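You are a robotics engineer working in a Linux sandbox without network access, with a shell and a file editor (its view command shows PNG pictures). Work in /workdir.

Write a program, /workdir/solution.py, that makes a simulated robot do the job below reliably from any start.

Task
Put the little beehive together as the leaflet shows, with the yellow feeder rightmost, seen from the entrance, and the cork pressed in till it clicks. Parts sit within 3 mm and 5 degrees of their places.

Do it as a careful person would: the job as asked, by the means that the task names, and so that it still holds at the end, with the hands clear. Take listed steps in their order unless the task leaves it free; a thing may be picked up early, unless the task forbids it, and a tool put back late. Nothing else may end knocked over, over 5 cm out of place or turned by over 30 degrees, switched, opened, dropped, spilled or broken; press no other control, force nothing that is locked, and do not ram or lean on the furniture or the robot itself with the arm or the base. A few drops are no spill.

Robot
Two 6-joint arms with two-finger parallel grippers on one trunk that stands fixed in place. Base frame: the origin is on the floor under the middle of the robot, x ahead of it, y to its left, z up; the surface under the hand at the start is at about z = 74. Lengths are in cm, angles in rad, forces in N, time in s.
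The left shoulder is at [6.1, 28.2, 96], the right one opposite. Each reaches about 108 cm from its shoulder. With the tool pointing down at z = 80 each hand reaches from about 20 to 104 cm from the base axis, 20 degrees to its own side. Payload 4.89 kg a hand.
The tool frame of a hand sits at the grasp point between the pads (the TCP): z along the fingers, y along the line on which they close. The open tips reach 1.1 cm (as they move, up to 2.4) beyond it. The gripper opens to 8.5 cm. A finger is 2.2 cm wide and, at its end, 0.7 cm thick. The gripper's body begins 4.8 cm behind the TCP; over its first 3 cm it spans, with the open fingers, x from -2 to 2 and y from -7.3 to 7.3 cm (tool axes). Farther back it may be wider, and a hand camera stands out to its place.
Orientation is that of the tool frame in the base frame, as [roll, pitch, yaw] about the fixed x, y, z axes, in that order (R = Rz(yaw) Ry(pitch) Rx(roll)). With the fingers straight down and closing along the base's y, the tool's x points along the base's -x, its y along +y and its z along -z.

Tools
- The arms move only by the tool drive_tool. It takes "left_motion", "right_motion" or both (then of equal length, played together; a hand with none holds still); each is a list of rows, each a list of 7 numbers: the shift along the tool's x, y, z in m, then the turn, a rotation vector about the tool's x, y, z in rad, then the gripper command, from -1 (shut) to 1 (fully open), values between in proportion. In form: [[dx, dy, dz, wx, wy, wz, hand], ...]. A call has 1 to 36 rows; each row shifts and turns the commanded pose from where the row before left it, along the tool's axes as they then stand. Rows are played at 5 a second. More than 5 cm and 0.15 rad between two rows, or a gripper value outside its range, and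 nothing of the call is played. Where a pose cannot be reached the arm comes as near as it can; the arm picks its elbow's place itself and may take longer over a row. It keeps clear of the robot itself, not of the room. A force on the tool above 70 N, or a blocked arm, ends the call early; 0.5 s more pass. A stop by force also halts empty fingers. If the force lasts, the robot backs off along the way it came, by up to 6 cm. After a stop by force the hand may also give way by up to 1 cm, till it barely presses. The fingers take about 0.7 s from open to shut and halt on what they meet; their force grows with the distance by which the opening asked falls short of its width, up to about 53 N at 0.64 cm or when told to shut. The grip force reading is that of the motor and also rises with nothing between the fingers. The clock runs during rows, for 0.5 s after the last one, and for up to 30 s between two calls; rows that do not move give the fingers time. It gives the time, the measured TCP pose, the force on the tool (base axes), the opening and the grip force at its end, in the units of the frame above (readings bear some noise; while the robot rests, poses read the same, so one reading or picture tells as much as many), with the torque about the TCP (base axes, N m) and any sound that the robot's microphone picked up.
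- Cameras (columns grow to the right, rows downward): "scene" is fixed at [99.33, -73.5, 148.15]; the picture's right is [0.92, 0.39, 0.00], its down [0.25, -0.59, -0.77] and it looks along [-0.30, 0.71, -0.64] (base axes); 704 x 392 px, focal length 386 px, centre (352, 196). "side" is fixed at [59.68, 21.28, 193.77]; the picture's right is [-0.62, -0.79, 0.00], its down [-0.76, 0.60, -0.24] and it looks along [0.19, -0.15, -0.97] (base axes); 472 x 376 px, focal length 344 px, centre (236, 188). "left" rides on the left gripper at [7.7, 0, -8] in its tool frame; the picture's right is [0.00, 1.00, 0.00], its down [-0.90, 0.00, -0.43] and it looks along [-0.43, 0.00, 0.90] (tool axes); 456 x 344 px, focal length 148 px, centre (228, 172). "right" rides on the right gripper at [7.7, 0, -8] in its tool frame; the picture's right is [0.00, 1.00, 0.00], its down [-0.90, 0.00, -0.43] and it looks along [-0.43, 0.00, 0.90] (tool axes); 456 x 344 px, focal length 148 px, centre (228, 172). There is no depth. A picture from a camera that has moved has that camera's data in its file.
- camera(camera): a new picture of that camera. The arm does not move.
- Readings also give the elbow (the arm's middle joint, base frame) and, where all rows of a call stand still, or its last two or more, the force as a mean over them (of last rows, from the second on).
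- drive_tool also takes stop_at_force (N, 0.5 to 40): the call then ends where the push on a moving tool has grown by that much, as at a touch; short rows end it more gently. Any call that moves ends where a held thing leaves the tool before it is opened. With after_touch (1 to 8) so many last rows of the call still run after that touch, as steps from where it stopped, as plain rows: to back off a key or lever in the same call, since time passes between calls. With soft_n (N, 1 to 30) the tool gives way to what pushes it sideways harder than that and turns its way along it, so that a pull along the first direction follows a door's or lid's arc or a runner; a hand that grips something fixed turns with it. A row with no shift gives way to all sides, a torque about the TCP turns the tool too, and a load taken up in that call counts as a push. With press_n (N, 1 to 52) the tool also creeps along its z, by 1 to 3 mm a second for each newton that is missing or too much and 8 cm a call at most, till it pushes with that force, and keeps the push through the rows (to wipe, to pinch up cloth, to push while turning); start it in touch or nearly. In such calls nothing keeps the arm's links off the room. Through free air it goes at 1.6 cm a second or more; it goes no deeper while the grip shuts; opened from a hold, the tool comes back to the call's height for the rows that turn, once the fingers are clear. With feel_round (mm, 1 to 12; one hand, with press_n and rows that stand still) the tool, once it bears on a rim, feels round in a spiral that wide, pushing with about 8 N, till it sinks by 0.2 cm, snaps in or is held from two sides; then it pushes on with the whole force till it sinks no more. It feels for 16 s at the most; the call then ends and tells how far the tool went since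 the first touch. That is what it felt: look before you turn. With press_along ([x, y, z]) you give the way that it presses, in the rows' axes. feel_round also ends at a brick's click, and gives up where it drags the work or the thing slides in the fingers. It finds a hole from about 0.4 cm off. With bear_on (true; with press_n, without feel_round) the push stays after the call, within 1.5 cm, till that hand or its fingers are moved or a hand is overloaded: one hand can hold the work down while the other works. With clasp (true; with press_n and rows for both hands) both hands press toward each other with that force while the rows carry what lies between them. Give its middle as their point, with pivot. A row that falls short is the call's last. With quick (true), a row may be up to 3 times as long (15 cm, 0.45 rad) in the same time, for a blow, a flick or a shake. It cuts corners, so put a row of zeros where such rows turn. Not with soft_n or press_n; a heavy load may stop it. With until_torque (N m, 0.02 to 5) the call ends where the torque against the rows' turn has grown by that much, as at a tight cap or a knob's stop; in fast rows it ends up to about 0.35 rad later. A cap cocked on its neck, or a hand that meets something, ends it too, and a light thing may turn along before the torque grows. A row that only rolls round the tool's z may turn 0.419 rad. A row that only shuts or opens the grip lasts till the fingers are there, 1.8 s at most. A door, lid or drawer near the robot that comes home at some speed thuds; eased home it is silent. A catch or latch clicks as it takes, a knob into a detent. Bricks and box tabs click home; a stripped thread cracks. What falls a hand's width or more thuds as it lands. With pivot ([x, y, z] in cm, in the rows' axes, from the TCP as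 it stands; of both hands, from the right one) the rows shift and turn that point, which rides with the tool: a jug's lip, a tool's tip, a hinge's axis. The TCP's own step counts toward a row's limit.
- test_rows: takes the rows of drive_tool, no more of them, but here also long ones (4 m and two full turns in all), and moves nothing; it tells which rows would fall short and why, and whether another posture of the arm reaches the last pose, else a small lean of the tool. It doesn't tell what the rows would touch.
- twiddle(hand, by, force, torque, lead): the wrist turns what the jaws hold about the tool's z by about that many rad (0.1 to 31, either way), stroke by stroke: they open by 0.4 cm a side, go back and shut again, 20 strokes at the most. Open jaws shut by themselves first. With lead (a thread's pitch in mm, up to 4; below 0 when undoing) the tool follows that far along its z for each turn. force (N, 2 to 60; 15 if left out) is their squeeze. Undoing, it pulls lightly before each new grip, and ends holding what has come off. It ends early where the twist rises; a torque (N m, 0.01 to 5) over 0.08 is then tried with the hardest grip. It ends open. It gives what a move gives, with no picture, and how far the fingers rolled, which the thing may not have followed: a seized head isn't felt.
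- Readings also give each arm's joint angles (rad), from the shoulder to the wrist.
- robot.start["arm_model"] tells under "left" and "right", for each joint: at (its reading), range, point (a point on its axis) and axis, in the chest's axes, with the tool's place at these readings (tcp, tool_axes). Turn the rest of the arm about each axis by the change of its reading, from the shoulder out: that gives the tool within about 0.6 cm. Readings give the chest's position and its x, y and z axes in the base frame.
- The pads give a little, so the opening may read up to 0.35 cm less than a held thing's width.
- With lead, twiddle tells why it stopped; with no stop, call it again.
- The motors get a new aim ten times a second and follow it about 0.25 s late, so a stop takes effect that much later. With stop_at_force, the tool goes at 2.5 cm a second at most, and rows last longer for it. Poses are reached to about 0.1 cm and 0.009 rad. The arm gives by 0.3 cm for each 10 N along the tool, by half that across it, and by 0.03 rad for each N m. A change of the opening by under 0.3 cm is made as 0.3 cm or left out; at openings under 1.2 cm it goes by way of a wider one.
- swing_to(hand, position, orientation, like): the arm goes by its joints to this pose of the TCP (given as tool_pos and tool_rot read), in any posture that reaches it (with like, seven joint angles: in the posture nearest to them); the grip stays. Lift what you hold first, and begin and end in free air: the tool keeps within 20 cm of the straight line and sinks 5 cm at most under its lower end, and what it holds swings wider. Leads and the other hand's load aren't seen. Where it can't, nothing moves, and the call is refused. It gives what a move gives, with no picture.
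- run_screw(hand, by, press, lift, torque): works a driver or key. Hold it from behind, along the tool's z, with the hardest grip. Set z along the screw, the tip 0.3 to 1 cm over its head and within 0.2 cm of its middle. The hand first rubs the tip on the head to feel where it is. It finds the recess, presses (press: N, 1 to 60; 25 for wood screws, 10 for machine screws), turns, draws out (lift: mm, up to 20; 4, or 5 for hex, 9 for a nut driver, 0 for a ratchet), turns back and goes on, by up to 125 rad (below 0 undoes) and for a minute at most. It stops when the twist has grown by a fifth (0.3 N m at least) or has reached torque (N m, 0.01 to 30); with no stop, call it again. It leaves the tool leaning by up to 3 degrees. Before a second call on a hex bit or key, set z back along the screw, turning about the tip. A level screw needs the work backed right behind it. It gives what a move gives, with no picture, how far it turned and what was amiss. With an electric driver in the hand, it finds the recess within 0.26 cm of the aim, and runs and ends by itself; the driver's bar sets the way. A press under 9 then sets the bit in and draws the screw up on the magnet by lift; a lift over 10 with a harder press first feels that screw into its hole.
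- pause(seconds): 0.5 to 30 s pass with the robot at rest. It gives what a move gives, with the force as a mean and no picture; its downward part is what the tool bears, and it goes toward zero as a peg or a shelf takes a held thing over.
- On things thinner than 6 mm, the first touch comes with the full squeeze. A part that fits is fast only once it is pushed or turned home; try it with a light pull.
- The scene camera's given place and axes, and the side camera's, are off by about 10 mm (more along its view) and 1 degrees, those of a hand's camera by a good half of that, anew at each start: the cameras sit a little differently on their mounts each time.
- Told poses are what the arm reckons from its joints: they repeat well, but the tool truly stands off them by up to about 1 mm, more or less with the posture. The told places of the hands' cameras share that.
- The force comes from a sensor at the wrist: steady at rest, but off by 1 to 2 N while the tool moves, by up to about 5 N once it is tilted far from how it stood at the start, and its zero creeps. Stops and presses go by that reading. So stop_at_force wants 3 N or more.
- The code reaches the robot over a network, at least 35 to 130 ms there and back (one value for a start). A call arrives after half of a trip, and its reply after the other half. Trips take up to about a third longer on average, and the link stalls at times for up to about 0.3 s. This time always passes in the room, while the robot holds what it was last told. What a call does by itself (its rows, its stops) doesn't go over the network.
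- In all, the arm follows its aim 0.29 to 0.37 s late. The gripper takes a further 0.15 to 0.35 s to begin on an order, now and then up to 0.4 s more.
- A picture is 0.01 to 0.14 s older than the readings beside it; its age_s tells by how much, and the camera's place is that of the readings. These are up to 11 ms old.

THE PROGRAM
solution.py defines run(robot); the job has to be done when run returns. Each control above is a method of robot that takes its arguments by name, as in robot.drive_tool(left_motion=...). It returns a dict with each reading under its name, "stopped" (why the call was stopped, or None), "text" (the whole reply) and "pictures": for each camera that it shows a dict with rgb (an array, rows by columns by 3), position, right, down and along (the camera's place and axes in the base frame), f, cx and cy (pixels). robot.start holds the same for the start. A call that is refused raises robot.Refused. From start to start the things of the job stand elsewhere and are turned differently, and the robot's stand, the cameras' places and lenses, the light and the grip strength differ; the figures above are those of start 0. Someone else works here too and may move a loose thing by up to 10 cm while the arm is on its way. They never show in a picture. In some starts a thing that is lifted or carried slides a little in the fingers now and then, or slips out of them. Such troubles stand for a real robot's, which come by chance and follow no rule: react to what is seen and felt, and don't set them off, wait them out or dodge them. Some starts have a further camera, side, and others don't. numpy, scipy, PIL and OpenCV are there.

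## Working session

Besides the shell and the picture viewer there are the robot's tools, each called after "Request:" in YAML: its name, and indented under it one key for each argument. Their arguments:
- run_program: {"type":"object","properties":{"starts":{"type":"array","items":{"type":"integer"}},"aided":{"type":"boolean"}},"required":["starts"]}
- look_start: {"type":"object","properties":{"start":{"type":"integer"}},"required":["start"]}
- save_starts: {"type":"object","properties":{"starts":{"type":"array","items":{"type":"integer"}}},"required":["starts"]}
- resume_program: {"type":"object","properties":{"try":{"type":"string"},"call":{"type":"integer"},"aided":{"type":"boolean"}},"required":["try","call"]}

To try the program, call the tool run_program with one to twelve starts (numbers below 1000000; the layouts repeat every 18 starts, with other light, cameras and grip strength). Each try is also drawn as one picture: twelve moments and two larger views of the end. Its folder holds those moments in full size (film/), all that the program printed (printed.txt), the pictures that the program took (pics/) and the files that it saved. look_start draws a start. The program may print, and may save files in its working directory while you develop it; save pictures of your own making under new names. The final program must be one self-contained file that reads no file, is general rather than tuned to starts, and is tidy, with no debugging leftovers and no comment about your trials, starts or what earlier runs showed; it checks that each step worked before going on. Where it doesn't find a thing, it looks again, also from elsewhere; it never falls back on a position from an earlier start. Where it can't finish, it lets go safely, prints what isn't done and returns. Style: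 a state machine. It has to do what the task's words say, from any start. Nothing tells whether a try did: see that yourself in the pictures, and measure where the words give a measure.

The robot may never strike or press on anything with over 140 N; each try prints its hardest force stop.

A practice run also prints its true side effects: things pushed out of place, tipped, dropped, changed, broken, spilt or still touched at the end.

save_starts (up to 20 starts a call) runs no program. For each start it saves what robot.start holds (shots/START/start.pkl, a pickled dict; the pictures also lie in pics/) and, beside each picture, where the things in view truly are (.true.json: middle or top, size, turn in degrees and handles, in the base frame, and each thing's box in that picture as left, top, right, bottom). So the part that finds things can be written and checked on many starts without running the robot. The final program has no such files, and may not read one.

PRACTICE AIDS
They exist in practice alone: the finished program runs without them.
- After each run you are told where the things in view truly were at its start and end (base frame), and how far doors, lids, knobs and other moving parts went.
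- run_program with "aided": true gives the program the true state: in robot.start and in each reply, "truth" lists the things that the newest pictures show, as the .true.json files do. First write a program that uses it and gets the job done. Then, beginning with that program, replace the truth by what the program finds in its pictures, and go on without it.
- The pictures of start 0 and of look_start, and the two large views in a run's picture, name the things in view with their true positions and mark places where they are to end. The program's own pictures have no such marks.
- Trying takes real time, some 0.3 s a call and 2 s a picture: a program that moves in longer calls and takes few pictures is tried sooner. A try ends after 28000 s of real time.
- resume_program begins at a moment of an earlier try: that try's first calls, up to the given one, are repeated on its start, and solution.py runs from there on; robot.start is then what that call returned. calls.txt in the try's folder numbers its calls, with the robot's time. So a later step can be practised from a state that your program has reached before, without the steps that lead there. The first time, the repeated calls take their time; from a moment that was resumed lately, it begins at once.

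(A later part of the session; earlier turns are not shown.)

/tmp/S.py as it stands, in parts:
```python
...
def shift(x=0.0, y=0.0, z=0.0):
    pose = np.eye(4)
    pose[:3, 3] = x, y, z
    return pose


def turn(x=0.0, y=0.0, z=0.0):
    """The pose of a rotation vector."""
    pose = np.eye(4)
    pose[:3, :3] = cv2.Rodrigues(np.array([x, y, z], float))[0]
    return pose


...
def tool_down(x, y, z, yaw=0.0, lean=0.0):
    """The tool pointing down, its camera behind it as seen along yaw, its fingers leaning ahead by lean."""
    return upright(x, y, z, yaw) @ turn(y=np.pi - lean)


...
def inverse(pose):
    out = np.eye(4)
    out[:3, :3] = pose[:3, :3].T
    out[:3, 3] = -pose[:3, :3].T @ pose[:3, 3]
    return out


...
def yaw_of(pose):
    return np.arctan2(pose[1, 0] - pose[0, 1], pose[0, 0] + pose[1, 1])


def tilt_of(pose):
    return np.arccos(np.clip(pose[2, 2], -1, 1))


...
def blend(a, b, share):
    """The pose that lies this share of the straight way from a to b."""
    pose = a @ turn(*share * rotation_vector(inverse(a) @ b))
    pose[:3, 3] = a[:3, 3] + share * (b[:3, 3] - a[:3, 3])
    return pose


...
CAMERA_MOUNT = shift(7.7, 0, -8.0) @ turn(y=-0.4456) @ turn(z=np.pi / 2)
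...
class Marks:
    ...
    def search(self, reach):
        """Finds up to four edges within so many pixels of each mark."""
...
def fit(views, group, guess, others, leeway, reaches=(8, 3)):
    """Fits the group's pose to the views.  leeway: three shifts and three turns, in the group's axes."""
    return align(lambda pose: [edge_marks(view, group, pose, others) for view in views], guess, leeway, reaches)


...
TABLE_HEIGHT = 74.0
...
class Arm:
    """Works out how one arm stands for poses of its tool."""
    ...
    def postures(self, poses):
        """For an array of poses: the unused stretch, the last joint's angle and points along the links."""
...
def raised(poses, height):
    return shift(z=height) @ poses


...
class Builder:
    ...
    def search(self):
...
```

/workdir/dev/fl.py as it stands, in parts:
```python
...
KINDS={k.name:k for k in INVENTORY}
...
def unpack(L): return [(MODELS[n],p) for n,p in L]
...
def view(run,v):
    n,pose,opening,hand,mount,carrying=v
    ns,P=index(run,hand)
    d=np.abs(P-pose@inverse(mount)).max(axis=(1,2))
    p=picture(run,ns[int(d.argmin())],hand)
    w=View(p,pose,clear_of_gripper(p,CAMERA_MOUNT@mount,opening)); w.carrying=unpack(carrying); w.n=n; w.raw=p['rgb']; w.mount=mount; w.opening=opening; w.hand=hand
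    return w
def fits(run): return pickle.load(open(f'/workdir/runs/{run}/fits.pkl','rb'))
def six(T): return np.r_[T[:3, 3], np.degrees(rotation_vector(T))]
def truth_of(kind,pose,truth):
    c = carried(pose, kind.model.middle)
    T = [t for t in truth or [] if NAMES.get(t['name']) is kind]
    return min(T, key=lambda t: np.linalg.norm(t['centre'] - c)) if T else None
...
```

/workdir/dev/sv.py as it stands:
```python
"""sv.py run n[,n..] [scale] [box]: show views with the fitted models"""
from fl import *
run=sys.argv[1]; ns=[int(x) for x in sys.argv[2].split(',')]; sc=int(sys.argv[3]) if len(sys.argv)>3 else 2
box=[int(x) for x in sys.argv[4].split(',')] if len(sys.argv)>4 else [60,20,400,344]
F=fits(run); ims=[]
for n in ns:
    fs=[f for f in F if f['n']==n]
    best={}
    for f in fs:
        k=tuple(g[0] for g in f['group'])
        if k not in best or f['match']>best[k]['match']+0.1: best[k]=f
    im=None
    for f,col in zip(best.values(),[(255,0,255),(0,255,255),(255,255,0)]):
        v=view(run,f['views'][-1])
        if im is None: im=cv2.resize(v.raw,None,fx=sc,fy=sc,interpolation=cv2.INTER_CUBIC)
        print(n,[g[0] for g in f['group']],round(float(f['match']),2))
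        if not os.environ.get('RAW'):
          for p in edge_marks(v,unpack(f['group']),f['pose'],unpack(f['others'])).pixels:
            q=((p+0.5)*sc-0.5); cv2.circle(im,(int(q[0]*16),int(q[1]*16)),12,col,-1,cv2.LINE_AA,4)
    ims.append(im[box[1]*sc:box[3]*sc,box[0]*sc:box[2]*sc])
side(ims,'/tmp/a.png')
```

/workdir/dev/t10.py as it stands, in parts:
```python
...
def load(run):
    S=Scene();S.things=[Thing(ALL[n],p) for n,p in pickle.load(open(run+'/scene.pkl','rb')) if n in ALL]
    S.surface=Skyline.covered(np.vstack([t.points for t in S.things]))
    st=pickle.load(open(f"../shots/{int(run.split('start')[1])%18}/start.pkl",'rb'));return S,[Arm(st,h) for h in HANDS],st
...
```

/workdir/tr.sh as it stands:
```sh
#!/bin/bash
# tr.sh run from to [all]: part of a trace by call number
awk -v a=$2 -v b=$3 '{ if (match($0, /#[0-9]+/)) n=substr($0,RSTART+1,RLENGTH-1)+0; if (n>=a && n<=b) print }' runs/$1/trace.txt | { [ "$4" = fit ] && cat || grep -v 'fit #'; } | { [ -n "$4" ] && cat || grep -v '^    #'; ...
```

View /tmp/a.png

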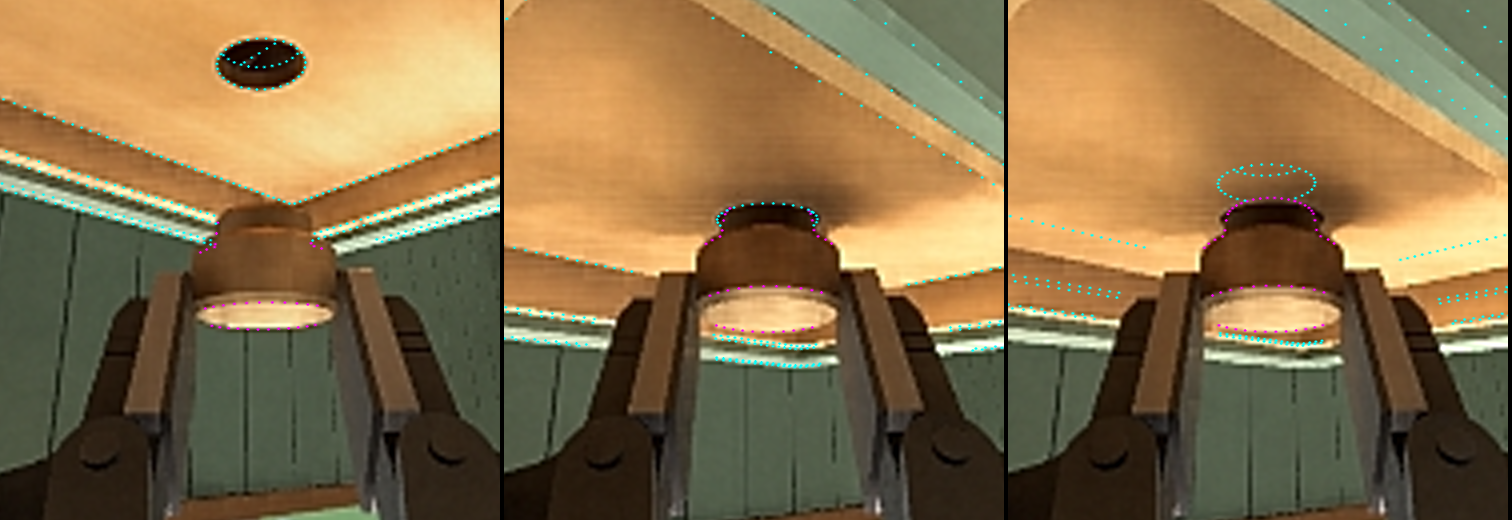

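```bash
cd /workdir && export OMP_NUM_THREADS=1 OPENBLAS_NUM_THREADS=1; cd dev && python sv.py 010_start20 105,108,156,159 3 168,60,288,344 >/dev/null
```

```text
(no output)
```

View /tmp/a.png

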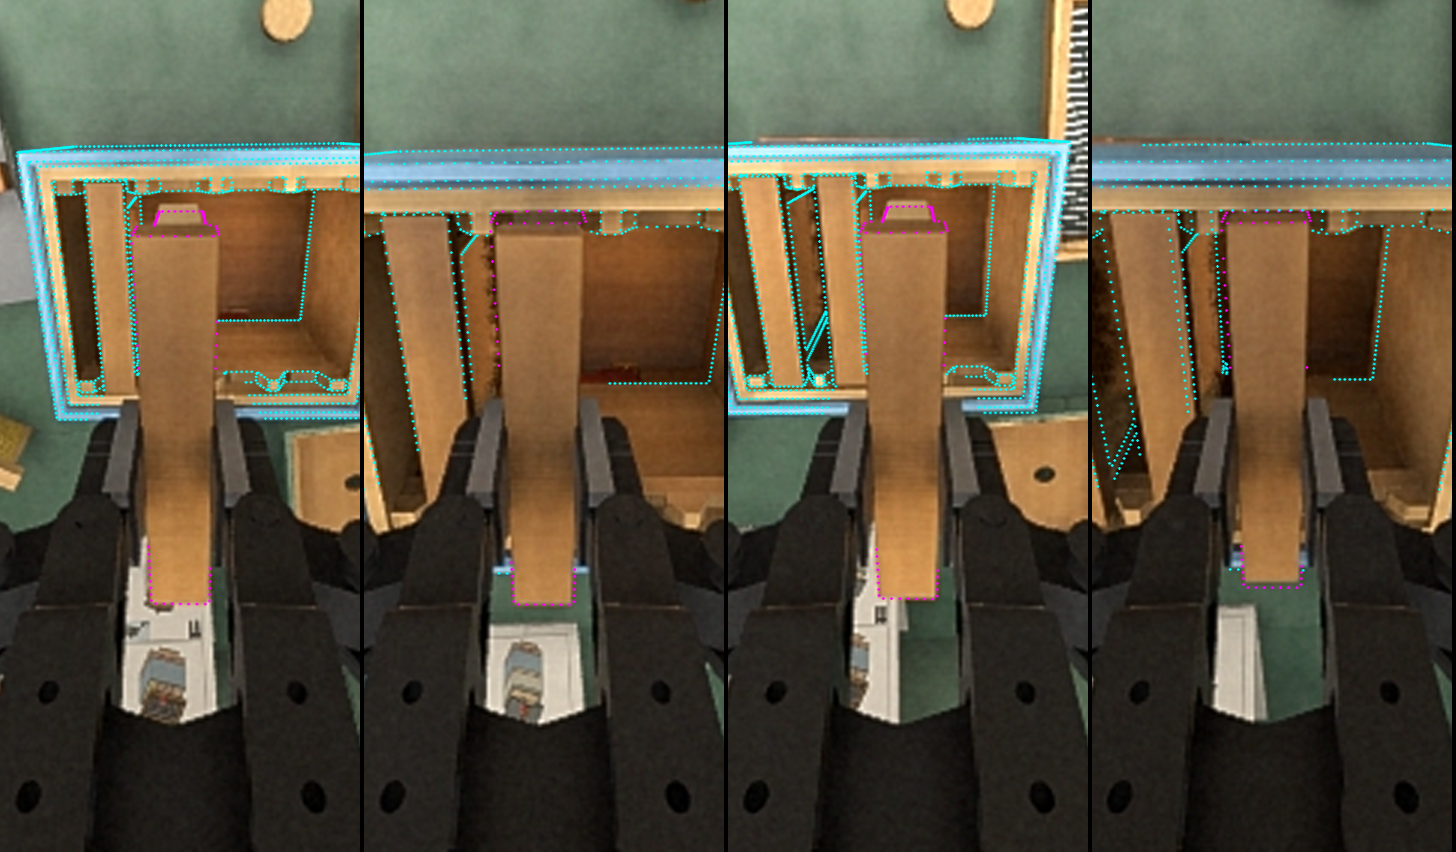

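```bash
cd /workdir && for r in 010_start0 010_start20 010_start28; do grep -E 'locate|^==' runs/$r/trace.txt | sed -e 's/  */ /g' | awk '/^==/{l=$0; sub(/ at .*\] (left|right)/,"",l); sub(/cant.*/,"",l); next} {print l, $0}' | python -c "
import sys,re
n=0
for l in sys.stdin:
    m=re.search(r'err \[(.*?)\] yaw (\S+) tilt (\S+)/',l); n+=1
    if m:
        e=[float(x) for x in m.group(1).split()]
        if max(map(abs,e))>0.28 or float(m.group(3))>1.5: print(l.strip()[3:120].replace('locate ',''))
print('of',n)
"; done; ./tr.sh 010_start28 100 112 fit | cut -c1-150
```

```text
entrance block lean 0   entrance block True err [ 0.07 -0.07 0.82] yaw 0.9 tilt 11.3/0
entrance block lean 0   entrance block True err [ 0.03 -0.09 0.77] yaw 0.7 tilt 11.1/0
deep frame lean 0   deep frame True err [ 0.07 0.31 -0.1 ] yaw -0.1 tilt 1.2/0
deep frame lean 0   deep frame True err [ 0.02 0.33 -0.1 ] yaw 0.2 tilt 1.2/0
of 25
feeder lean 0   feeder True err [ 0.27 0. -0.05] yaw 0.0 tilt 1.8/0
feeder lean 0   feeder True err [0.32 0.07 0.03] yaw -0.1 tilt 1.8/0
feeder lean 0   feeder True err [ 0.32 0.16 -0.09] yaw 0.1 tilt 2.8/0
feeder lean 0   feeder True err [ 0.3 0.14 -0.05] yaw -0.1 tilt 1.7/0
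shallow frame lean 10   shallow frame False err [ 3.36 3.86 13.08] yaw 63.1 tilt 0.1/87
of 38
entrance block lean 0   entrance block True err [ 0.12 -0.08 0.44] yaw -0.1 tilt 5.0/0
entrance block lean 0   entrance block True err [ 0.06 -0.25 0.59] yaw 0.3 tilt 4.4/0
deep box lean 0   deep box False err [-8.58 0.92 0.17] yaw 0.1 tilt 0.6/0
deep frame lean 0   deep frame True err [-0.02 -0.59 0.06] yaw -0.0 tilt 0.8/0
deep frame lean 0   deep frame True err [-0.02 -0.79 0.06] yaw -0.3 tilt 0.1/0
feeder lean 10   feeder True err [0.05 0.38 0.01] yaw -1.0 tilt 2.1/0
feeder lean 10   feeder True err [-0.09 0.25 0.04] yaw -0.1 tilt 1.8/0
feeder lean 10   feeder True err [0.16 0.27 0.07] yaw -0.0 tilt 1.8/0
cork lean 40   cork True err [-0.24 -0.3 -0.11] yaw -71.5 tilt 0.2/0
cork lean 40   cork False err [-1.93 1.31 18.08] yaw -59.1 tilt 0.3/90
cork lean 10   cork True err [ 0.39 -0.12 -0.46] yaw -58.1 tilt 0.0/90
cork lean 10   cork False err [ 0.39 -0.12 -0.46] yaw -58.1 tilt 0.0/90
cork lean 10   cork True err [ 0.39 -0.2 -0.46] yaw -57.8 tilt 0.0/90
cork lean 10   cork False err [ 0.39 -0.2 -0.46] yaw -57.8 tilt 0.0/90
cork lean 10   cork True err [ 0.42 -0.25 -0.46] yaw -57.5 tilt 0.0/90
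cork lean 10   cork False err [ 0.42 -0.25 -0.46] yaw -57.5 tilt 0.0/90
cork lean 10   cork True err [ 0.55 -0.05 -0.45] yaw -57.0 tilt 0.0/90
cork lean 10   cork True err [-0.07 -0.35 -0.37] yaw -54.9 tilt 0.0/90
cork lean 20   cork True err [ 0.38 -0.36 -0.43] yaw -44.3 tilt 0.0/90
cork lean 20   cork False err [ 0.38 -0.36 -0.43] yaw -44.3 tilt 0.0/90
cork lean 20   cork True err [ 0.22 -0.34 -0.44] yaw -46.2 tilt 0.0/90
cork lean 20   cork True err [ 0.36 -0.68 -0.43] yaw -45.9 tilt 0.0/90
of 45
 #100 t150 l rows 3 [82.88, 3.45, 93.85] w 3.04 F [-0.8, 0.7, 1.5] T [-0.04, -0.04, 0.05]
 fit #101 n2 match 0.81 3 moved [-0.03 0.01 0.04 0.03 0.01 -0.03]
 fit #101 n2 match 0.82 14 moved [-0.03 0.01 0.02 0.02 0.01 -0.01]
 hive [ 80.48 0.39 74.12 0.03 -0.02 -91.8 ] err [-0.02 0.14 0.11] yaw 0.2 tilt 0.0/0
 fit #101 n2 match 0.73 10 moved [ 0.07 -0.01 0.03 -0.03 -0.33 0.1 ]
 misfit aside 0.03 proud 0.08
 CHECKED deep box m 0.73 aside 0.03 proud 0.08 OK err [-0.02 0.09 0.17] yaw -0.8 tilt 0.0/0
CHOOSE #101 real 155
== deep frame at [65.79 37.54 75.63 -0.25 -1.83 -0.6 ] left lean 0 cant 0 Pinch(x=0, y=0, bottom=8.8, heading=0, width=1.8, openings=(3.4, 2.8, 2.2), 
APPROACH #101 real 155
 #102 t155 l rows 14 [65.5, 37.58, 89.87] w 3.04 F [-0.2, -0.1, 0.2] T [0.03, -0.03, 0.0]
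 #103 t157 l rows 2 [65.5, 37.57, 89.86] w 3.44 F [-0.5, 0.1, 0.3] T [0.0, -0.08, 0.01]
 fit #104 n1 match 0.91 12 moved [-0.2 -0.66 0.06 0.8 -0.07 2.6 ]
 locate deep frame True err [-0.02 -0.59 0.06] yaw -0.0 tilt 0.8/0
GRASP #104 real 159
 #105 t158 l rows 2 [65.64, 36.78, 89.87] w 3.44 F [-0.3, -0.2, 0.6] T [0.06, -0.03, 0.01]
 #106 t160 l rows 8 sf4 [65.6, 36.65, 87.0] w 3.44 F [-0.4, -0.3, 0.4] T [0.05, -0.05, 0.0]
 fit #107 n1 match 0.89 12 moved [-0.02 -0.27 0.06 -0.01 -0.06 -0.3 ]
 locate deep frame True err [-0.02 -0.79 0.06] yaw -0.3 tilt 0.1/0
 #108 t162 l rows 2 [65.6, 36.65, 87.01] w 1.8 F [-0.1, -0.2, 0.4] T [0.05, -0.03, 0.01]
 #109 t168 l rows 27 sf14 [65.47, 36.75, 98.61] w 1.8 F [-0.8, -0.3, -0.6] T [0.06, -0.1, -0.01]
 fit #110 n1 match 0.38 3 moved [ 0.05 -0.02 0.02 -0.15 0.82 0.2 ]
 fit #110 n1 match 0.75 14 moved [-0.86 -0.05 0.02 -1.36 -0.73 0.13]
 hold [-0.82 -0.05 0.09 -1.36 0.2 0.12] err [-0.05 0.15 0.07] yaw -0.1 tilt 1.5/0
CARRY #110 real 166
 #111 t172 l rows 14 [82.87, 10.94, 102.45] w 1.8 F [-0.5, 0.2, -0.3] T [0.0, -0.05, 0.01]
 fit #112 n1 match 0.82 3 moved [ 0. 0.05 -0.02 0.99 0.21 -0.03]
 fit #112 n1 match 0.83 14 moved [ 0.01 0.06 -0.03 1.18 0.25 -0. ]
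 hold [-0.82 0. 0.07 -0.37 0.41 0.1 ] err [0.11 0.09 0.11] yaw -0.8 tilt 1.1/2
 fit #112 n1 match 0.78 3 moved [-0.03 0.04 -0.08 0.01 0.03 0.03]
 fit #112 n1 match 0.78 14 moved [-0.03 0.04 -0.08 0.01 0.03 0.03]
 hive [ 80.52 0.43 74.03 0.03 0.01 -91.77] err [0.02 0.12 0.08] yaw -0.8 tilt 0.0/0
```

```bash
cd /workdir && cat > dev/t23.py <<'EOF'
from fl import *
for run in sys.argv[1:]:
    F=fits(run)
    for f in F:
        if f['reaches']==(10,4,2):
            v=[view(run,x) for x in f['views']]; g=unpack(f['group']); o=unpack(f['others']); kind=KINDS[f['group'][0][0]]
            t=truth_of(kind,f['guess'],f['truth'])
            tight=(0.08,0.08,0.04,0.004,0.004,0.01)
            a=fit(v,g,f['guess'],o,tight,(3,2))
            low=fit(v,g,raised(f['guess'],-0.55),o,tight,(3,2))
            piv=shift(-kind.model.high[0],0,0) if kind.model.high[0]>2 else shift(0,-5.7,8)
            rot=turn(y=0.55/2/kind.model.high[0]) if kind.model.high[0]>2 else turn(x=-1.4/11.4)
            tl=fit(v,g,f['guess']@piv@rot@inverse(piv),o,tight,(3,2))
            print(run[-4:],f['n'],kind.name[:9],'tilt',t and t['tilt'],f"tight {a.match:.2f} wide {f['match']:.2f} | if proud {low.match:.2f} if tilted {tl.match:.2f}", six(inverse(f['guess'])@f['pose']))
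EOF
export OMP_NUM_THREADS=1 OPENBLAS_NUM_THREADS=1; cd dev && python t23.py 010_start0 010_start20 010_start28
```

```text
art0 74 entrance  tilt 0 tight 0.71 wide 0.71 | if proud 0.49 if tilted 0.51 [-0.37 -0.03  0.7  -0.35 11.37 -0.32]
art0 105 entrance  tilt 0 tight 0.64 wide 0.67 | if proud 0.53 if tilted 0.69 [-0.02  0.09 -0.01 -0.14 -1.19  0.21]
art0 127 deep box tilt 0 tight 0.83 wide 0.83 | if proud 0.43 if tilted 0.62 [-0.05  0.    0.03 -0.01 -0.04  0.18]
art0 153 deep fram tilt 0 tight 0.67 wide 0.75 | if proud 0.58 if tilted 0.62 [-0.57  0.21  0.07  1.62  3.12  0.14]
rt20 44 entrance  tilt 0 tight 0.66 wide 0.78 | if proud 0.50 if tilted 0.55 [-0.09  0.11  0.09  6.11  1.84 -0.38]
rt20 66 deep box tilt 0 tight 0.79 wide 0.79 | if proud 0.37 if tilted 0.58 [-0.02  0.03  0.05 -0.15 -0.03  0.14]
rt20 92 deep fram tilt 0 tight 0.90 wide 0.90 | if proud 0.75 if tilted 0.85 [ 0.   -0.16 -0.11 -0.97  0.06  0.41]
rt20 144 deep fram tilt 2 tight 0.63 wide 0.63 | if proud 0.49 if tilted 0.51 [-0.1   0.03 -0.01  0.39  1.73 -0.06]
rt20 186 deep fram tilt 2 tight 0.69 wide 0.76 | if proud 0.60 if tilted 0.60 [-0.51  0.07 -0.14  0.64  3.31 -0.  ]
rt20 229 feeder tilt 2 tight 0.72 wide 0.74 | if proud 0.68 if tilted 0.67 [ 0.31  0.08 -0.23  0.16 -1.22  0.26]
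rt20 397 queen exc tilt 2 tight 0.78 wide 0.78 | if proud 0.60 if tilted 0.78 [ 0.03 -0.07 -0.31  0.07  2.01 -0.24]
rt20 475 shallow b tilt 0 tight 0.30 wide 0.62 | if proud 0.32 if tilted 0.35 [ 0.63  0.06  0.44 -0.24  0.22 -0.22]
rt20 503 shallow b tilt 2 tight 0.63 wide 0.63 | if proud 0.40 if tilted 0.63 [ 0.11  0.02 -0.07 -0.03  2.07 -0.24]
rt28 44 entrance  tilt 0 tight 0.68 wide 0.71 | if proud 0.48 if tilted 0.46 [-0.17 -0.06  0.25 -0.08  5.64 -0.07]
rt28 68 entrance  tilt 0 tight 0.73 wide 0.72 | if proud 0.56 if tilted 0.62 [-0.04  0.    0.06  0.26  1.77  1.23]
rt28 101 deep box tilt 0 tight 0.73 wide 0.73 | if proud 0.40 if tilted 0.71 [ 0.07 -0.01  0.03 -0.03 -0.33  0.1 ]
rt28 127 deep fram tilt 0 tight 0.60 wide 0.61 | if proud 0.39 if tilted 0.40 [-0.23  0.2  -0.12  0.92  1.4   0.38]
rt28 154 deep fram tilt 0 tight 0.85 wide 0.86 | if proud 0.68 if tilted 0.34 [-0.    0.11 -0.12  0.97  0.28 -0.42]
rt28 180 deep fram tilt 0 tight 0.55 wide 0.55 | if proud 0.41 if tilted 0.31 [ 0.16 -0.19  0.01 -0.67 -1.06 -0.07]
rt28 208 feeder tilt 0 tight 0.83 wide 0.87 | if proud 0.76 if tilted 0.40 [-0.52  0.05 -0.01  0.88  3.37 -0.01]
rt28 231 queen exc tilt 0 tight 0.69 wide 0.69 | if proud 0.46 if tilted 0.52 [-0.07  0.02 -0.02  0.08  0.1   0.01]
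rt28 255 shallow b tilt 0 tight 0.67 wide 0.67 | if proud 0.51 if tilted 0.52 [ 0.07 -0.06 -0.01 -0.01 -0.   -0.24]
rt28 291 shallow f tilt 0 tight 0.67 wide 0.67 | if proud 0.46 if tilted 0.37 [-0.15 -0.02  0.01  0.16  0.98 -0.22]
rt28 317 shallow f tilt 0 tight 0.66 wide 0.70 | if proud 0.32 if tilted 0.35 [ 0.24  0.12  0.03 -0.16 -2.33  0.03]
rt28 343 shallow f tilt 0 tight 0.78 wide 0.79 | if proud 0.43 if tilted 0.36 [-0.11  0.02 -0.01  0.32  0.82 -0.55]
rt28 369 shallow f tilt 0 tight 0.71 wide 0.77 | if proud 0.53 if tilted 0.40 [-0.3   0.12  0.05  0.97  2.34  0.56]
rt28 392 inner cov tilt 0 tight 0.66 wide 0.68 | if proud 0.49 if tilted 0.63 [ 0.06 -0.   -0.05  0.2  -0.25  0.03]
```

```bash
cd /workdir && grep -E '^== (shallow box|feeder)' runs/010_start20/trace.txt | cut -c1-110; ./tr.sh 010_start20 230 252 all | cut -c1-135; ./tr.sh 010_start20 719 729 all | cut -c1-135
```

```text
== feeder at [ 74.7   42.15  75.72  -0.25   0.33 159.97] left lean 0 cant 0 Pinch(x=0, y=0, bottom=8.8, headin
== feeder at [ 75.22  42.05  75.56  -2.45   0.76 159.67] left lean 0 cant 0 Pinch(x=0, y=0, bottom=8.8, headin
== shallow box at [ 97.14 -35.08  74.04  -0.05  -0.07  28.7 ] right lean 0 cant 0 Pinch(x=-8.2, y=0, bottom=5.
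== shallow box at [ 98.07 -30.02  73.99   0.02   0.05  44.69] right lean 10 cant 0 Pinch(x=-8.2, y=0, bottom=5
== shallow box at [79.64  5.5  91.35 -0.35  0.03 85.03] left lean 0 cant 0 Pinch(x=8.2, y=0, bottom=5.5, headi
 #230 t347 l rows 14 [65.18, 23.93, 81.59] w 2.18 F [0.1, -0.4, 1.1] T [0.04, 0.01, 0.02]
 #231 t349 l rows 2 [65.17, 23.93, 81.57] w 3.0 F [0.2, -0.6, 0.4] T [0.07, 0.04, 0.02]
 locate queen excluder True err [ 0.16 -0.01 0.08] yaw -0.1 tilt 0.2/0
GRASP #232 real 332
 #233 t350 l rows 2 [65.32, 24.02, 81.58] w 3.0 F [-0.4, 0.1, 0.0] T [-0.05, -0.06, 0.01]
 #234 t353 l rows 10 sf4 [65.16, 24.03, 77.53] w 3.0 F [-0.1, -0.2, 0.8] T [-0.03, 0.0, 0.0]
 locate queen excluder True err [ 0.17 -0.02 0.07] yaw -0.1 tilt 0.3/0
 #236 t354 l rows 2 [65.17, 24.03, 77.54] w 1.18 F [0.2, 0.2, 0.6] T [-0.14, 0.11, 0.0]
 #237 t362 l rows 35 sf14 [65.19, 23.96, 92.86] w 1.18 F [-0.1, -0.2, -1.3] T [-0.01, 0.09, -0.01]
 #238 t364 l rows 5 sf14 [65.14, 23.96, 94.48] w 1.18 F [-0.2, -0.2, -1.1] T [-0.02, 0.06, 0.0]
 hold [ 0.04 -0.11 -0.08 -0.33 0.44 0.19] err [ 0.15 -0.04 0.17] yaw -0.4 tilt 0.2/0
CARRY #239 real 344
 #240 t365 l rows 2 [65.1, 23.98, 94.82] w 1.18 F [-0.1, 0.1, -1.5] T [-0.06, 0.09, 0.0]
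 #241 t369 l rows 14 [80.43, 1.54, 94.78] w 1.18 F [-0.2, 0.0, -0.7] T [0.04, -0.01, 0.01]
 hold [ 0.02 -0. -0.08 -0.41 0.38 0.04] err [ 0.04 -0.04 0.11] yaw 0.3 tilt 0.2/0
 hive [79.62 5.21 74.16 -0.11 0.02 85.15] err [ 0.11 0.13 -0.09] yaw 0.1 tilt 0.1/2
 #243 t371 l rows 5 [80.39, 13.39, 94.43] w 1.18 F [-0.1, -0.6, -0.9] T [0.12, -0.02, -0.01]
SEAT #243 real 351
 hold [ 0.02 0.02 0.02 -0.33 0.49 0.16] err [ 0.1 -0.08 0.08] yaw 0.3 tilt 0.4/0
 hive [79.62 5.17 74.16 0. 0. 85.11] err [ 0.12 0.07 -0.09] yaw 0.1 tilt 0.0/2
 #245 t372 l rows 2 sf5.0 [80.33, 13.34, 94.42] w 1.18 F [-0.5, -0.1, -1.1] T [0.06, -0.07, 0.01]
 #246 t374 l rows 5 sf5.0 [80.36, 13.37, 92.97] w 1.18 F [-0.4, -0.5, -0.2] T [0.11, -0.05, 0.01]
 #247 t376 l rows 9 sf5.0 [80.36, 13.44, 91.84] w 1.18 F [-0.5, -0.3, 0.8] T [-0.04, -0.03, 0.02]  TOUCH
 lower -0.5 [0. 0.] -> 0.04
 hold [-0.02 -0. 0.01 0.63 0.3 0.05] err [ 0.17 -0.1 0.06] yaw 0.0 tilt 2.2/2
 hive [79.61 5.13 74.16 -0.02 -0.02 85.15] err [ 0.11 0.03 -0.09] yaw 0.1 tilt 0.0/2
 misfit aside 0.08 proud 0.54
 #249 t378 l rows 4 sf14 [80.38, 13.43, 92.72] w 1.18 F [0.3, -0.4, -1.2] T [0.12, 0.03, 0.0]
 hold [-0.02 0.01 0.03 0.38 0.32 0.06] err [ 0.19 -0.08 0.03] yaw 0.0 tilt 1.6/1
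 hive [79.63 5.1 74.17 -0. 0. 85.38] err [ 0.13 0. -0.08] yaw 0.4 tilt 0.0/2
 #251 t380 l rows 2 sf5.0 [80.3, 13.12, 92.77] w 1.18 F [1.0, 1.1, 0.2] T [-0.15, 0.12, 0.06]
 #252 t382 l rows 8 sf5.0 [80.25, 13.16, 92.4] w 1.18 F [0.8, 1.6, -0.6] T [-0.05, 0.05, 0.02]  TOUCH
 lower -0.5 [0.14 0. ] -> 0.50
 #719 t968 r rows 4 sf14 [78.3, -0.18, 101.46] w 1.81 F [0.5, 0.0, -1.4] T [0.0, 0.04, -0.02]
 TROUBLE Trouble("the shallow frame doesn't go into its place")
RECOVER #719 real 902
 #720 t973 r rows 19 sf14 [78.27, -0.2, 109.21] w 1.81 F [0.4, -0.2, -1.3] T [0.02, 0.02, -0.01]
CARRY #720 real 905
 #721 t978 r rows 20 [71.61, 19.97, 98.96] w 1.81 F [0.4, -0.2, -0.7] T [0.02, 0.02, 0.01]
SET_DOWN #721 real 908
 hold [-0.03 -0.06 -0.22 0.24 -4.87 0.36] err [0.21 0.02 0.16] yaw -0.3 tilt 0.7/3
 #723 t979 r rows 2 sf5.0 [71.53, 19.98, 98.94] w 1.81 F [0.4, -0.4, -0.4] T [0.06, 0.03, 0.02]
 #724 t983 r rows 35 sf5.0 [71.51, 20.01, 93.58] w 1.81 F [0.1, 0.7, -0.6] T [-0.04, 0.03, -0.02]  TOUCH
 lower -0.5 -> 11.58
 #725 t984 r rows 2 [71.49, 20.03, 93.59] w 2.15 F [0.1, 0.6, -0.4] T [0.0, 0.03, -0.01]
 #726 t987 r rows 8 sf8 [71.53, 20.01, 96.58] w 2.15 F [0.8, -0.4, -0.9] T [0.05, 0.06, 0.0]
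 locate shallow frame False err [ 3.36 3.86 13.08] yaw 63.1 tilt 0.1/87
SEARCH #727 real 917
 TROUBLE Trouble('there is no way for the right arm')
RECOVER #727 real 917
 #728 t989 r rows 2 [71.54, 20.01, 96.57] w 3.37 F [0.8, -0.2, -1.0] T [0.03, 0.08, -0.01]
 #729 t991 r rows 7 sf14 [71.58, 19.92, 98.99] w 3.37 F [0.4, -0.1, -0.9] T [0.0, 0.01, -0.01]
SEARCH #729 real 918
 TROUBLE Trouble('there is no way for the right arm')
RECOVER #729 real 918
SEARCH #729 real 918
 TROUBLE Trouble('there is no way for the right arm')
RECOVER #729 real 919
SEARCH #729 real 919
 TROUBLE Trouble('there is no way for the right arm')
RECOVER #729 real 919
SEARCH #729 real 919
 TROUBLE Trouble('there is no way for the right arm')
RECOVER #729 real 919
SEARCH #729 real 919
 TROUBLE Trouble('there is no way for the right arm')
RECOVER #729 real 919
SEARCH #729 real 919
 TROUBLE Trouble('there is no way for the right arm')
RECOVER #729 real 919
SEARCH #729 real 919
 TROUBLE Trouble('there is no way for the right arm')
RECOVER #729 real 919
SEARCH #729 real 919
 TROUBLE Trouble('there is no way for the right arm')
RECOVER #729 real 919
FINISH #729 real 919
```

```bash
cd /workdir && ls shots | tr '\n' ' '; cat > dev/t24.py <<'EOF'
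from fl import *
st=pickle.load(open('/workdir/shots/2/start.pkl','rb'))
F=fits('010_start20'); f=F[-1]
for f in F[::-1]:
    if f['views'][-1][3]=='right': break
n,pose,opening,hand,mount,_=f['views'][-1]
tool=pose@inverse(mount)@inverse(CAMERA_MOUNT); print(n,six(tool),np.degrees(tilt_of(tool@turn(y=np.pi))))
arm=Arm(st,'right'); print(arm.postures(tool)[:2], arm.base)
rest=tool_down(*arm.base[:2] * [1, 1.1] + [50, 0], TABLE_HEIGHT + 34); print(arm.postures(rest)[:2])
shares=np.linspace(0,1,11); swing=yaw_of(rest@inverse(tool))
for sw in (swing, swing-np.copysign(2*np.pi,swing)):
    un=turn(z=-sw)@rest
    P=np.array([turn(z=s*sw)@blend(tool,un,s) for s in shares]); P[:,:3,3]=tool[:3,3]+np.outer(shares,rest[:3,3]-tool[:3,3])
    print(sw,*arm.postures(P)[:2],sep='\n')
EOF
export OMP_NUM_THREADS=1 OPENBLAS_NUM_THREADS=1; cd dev && python t24.py
```

```text
0 1 10 11 12 13 14 15 16 17 2 3 4 5 6 7 8 9 727 [ 71.6   19.96  96.49 -22.84 173.36   1.14] 5.193002083927677
(np.float64(0.8026275271524099), np.float64(0.3526974775455436)) [  5.97 -42.    95.99]
(np.float64(28.960277992418092), np.float64(-0.3540456272396817))
-0.26196470089884366
[ 0.8   5.64 10.18 14.39 18.2  21.54 24.33 26.52 28.04 28.86 28.96]
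[ 0.35  0.32  0.29  0.24  0.19  0.13  0.05 -0.04 -0.14 -0.24 -0.35]
6.0212206062807425
[ 0.8   5.81  9.72 12.95 16.02 19.24 22.54 25.51 27.7  28.82 28.96]
[ 0.35 -0.32 -0.99 -1.67 -2.34 -3.02  2.57  1.86  1.13  0.39 -0.35]
```

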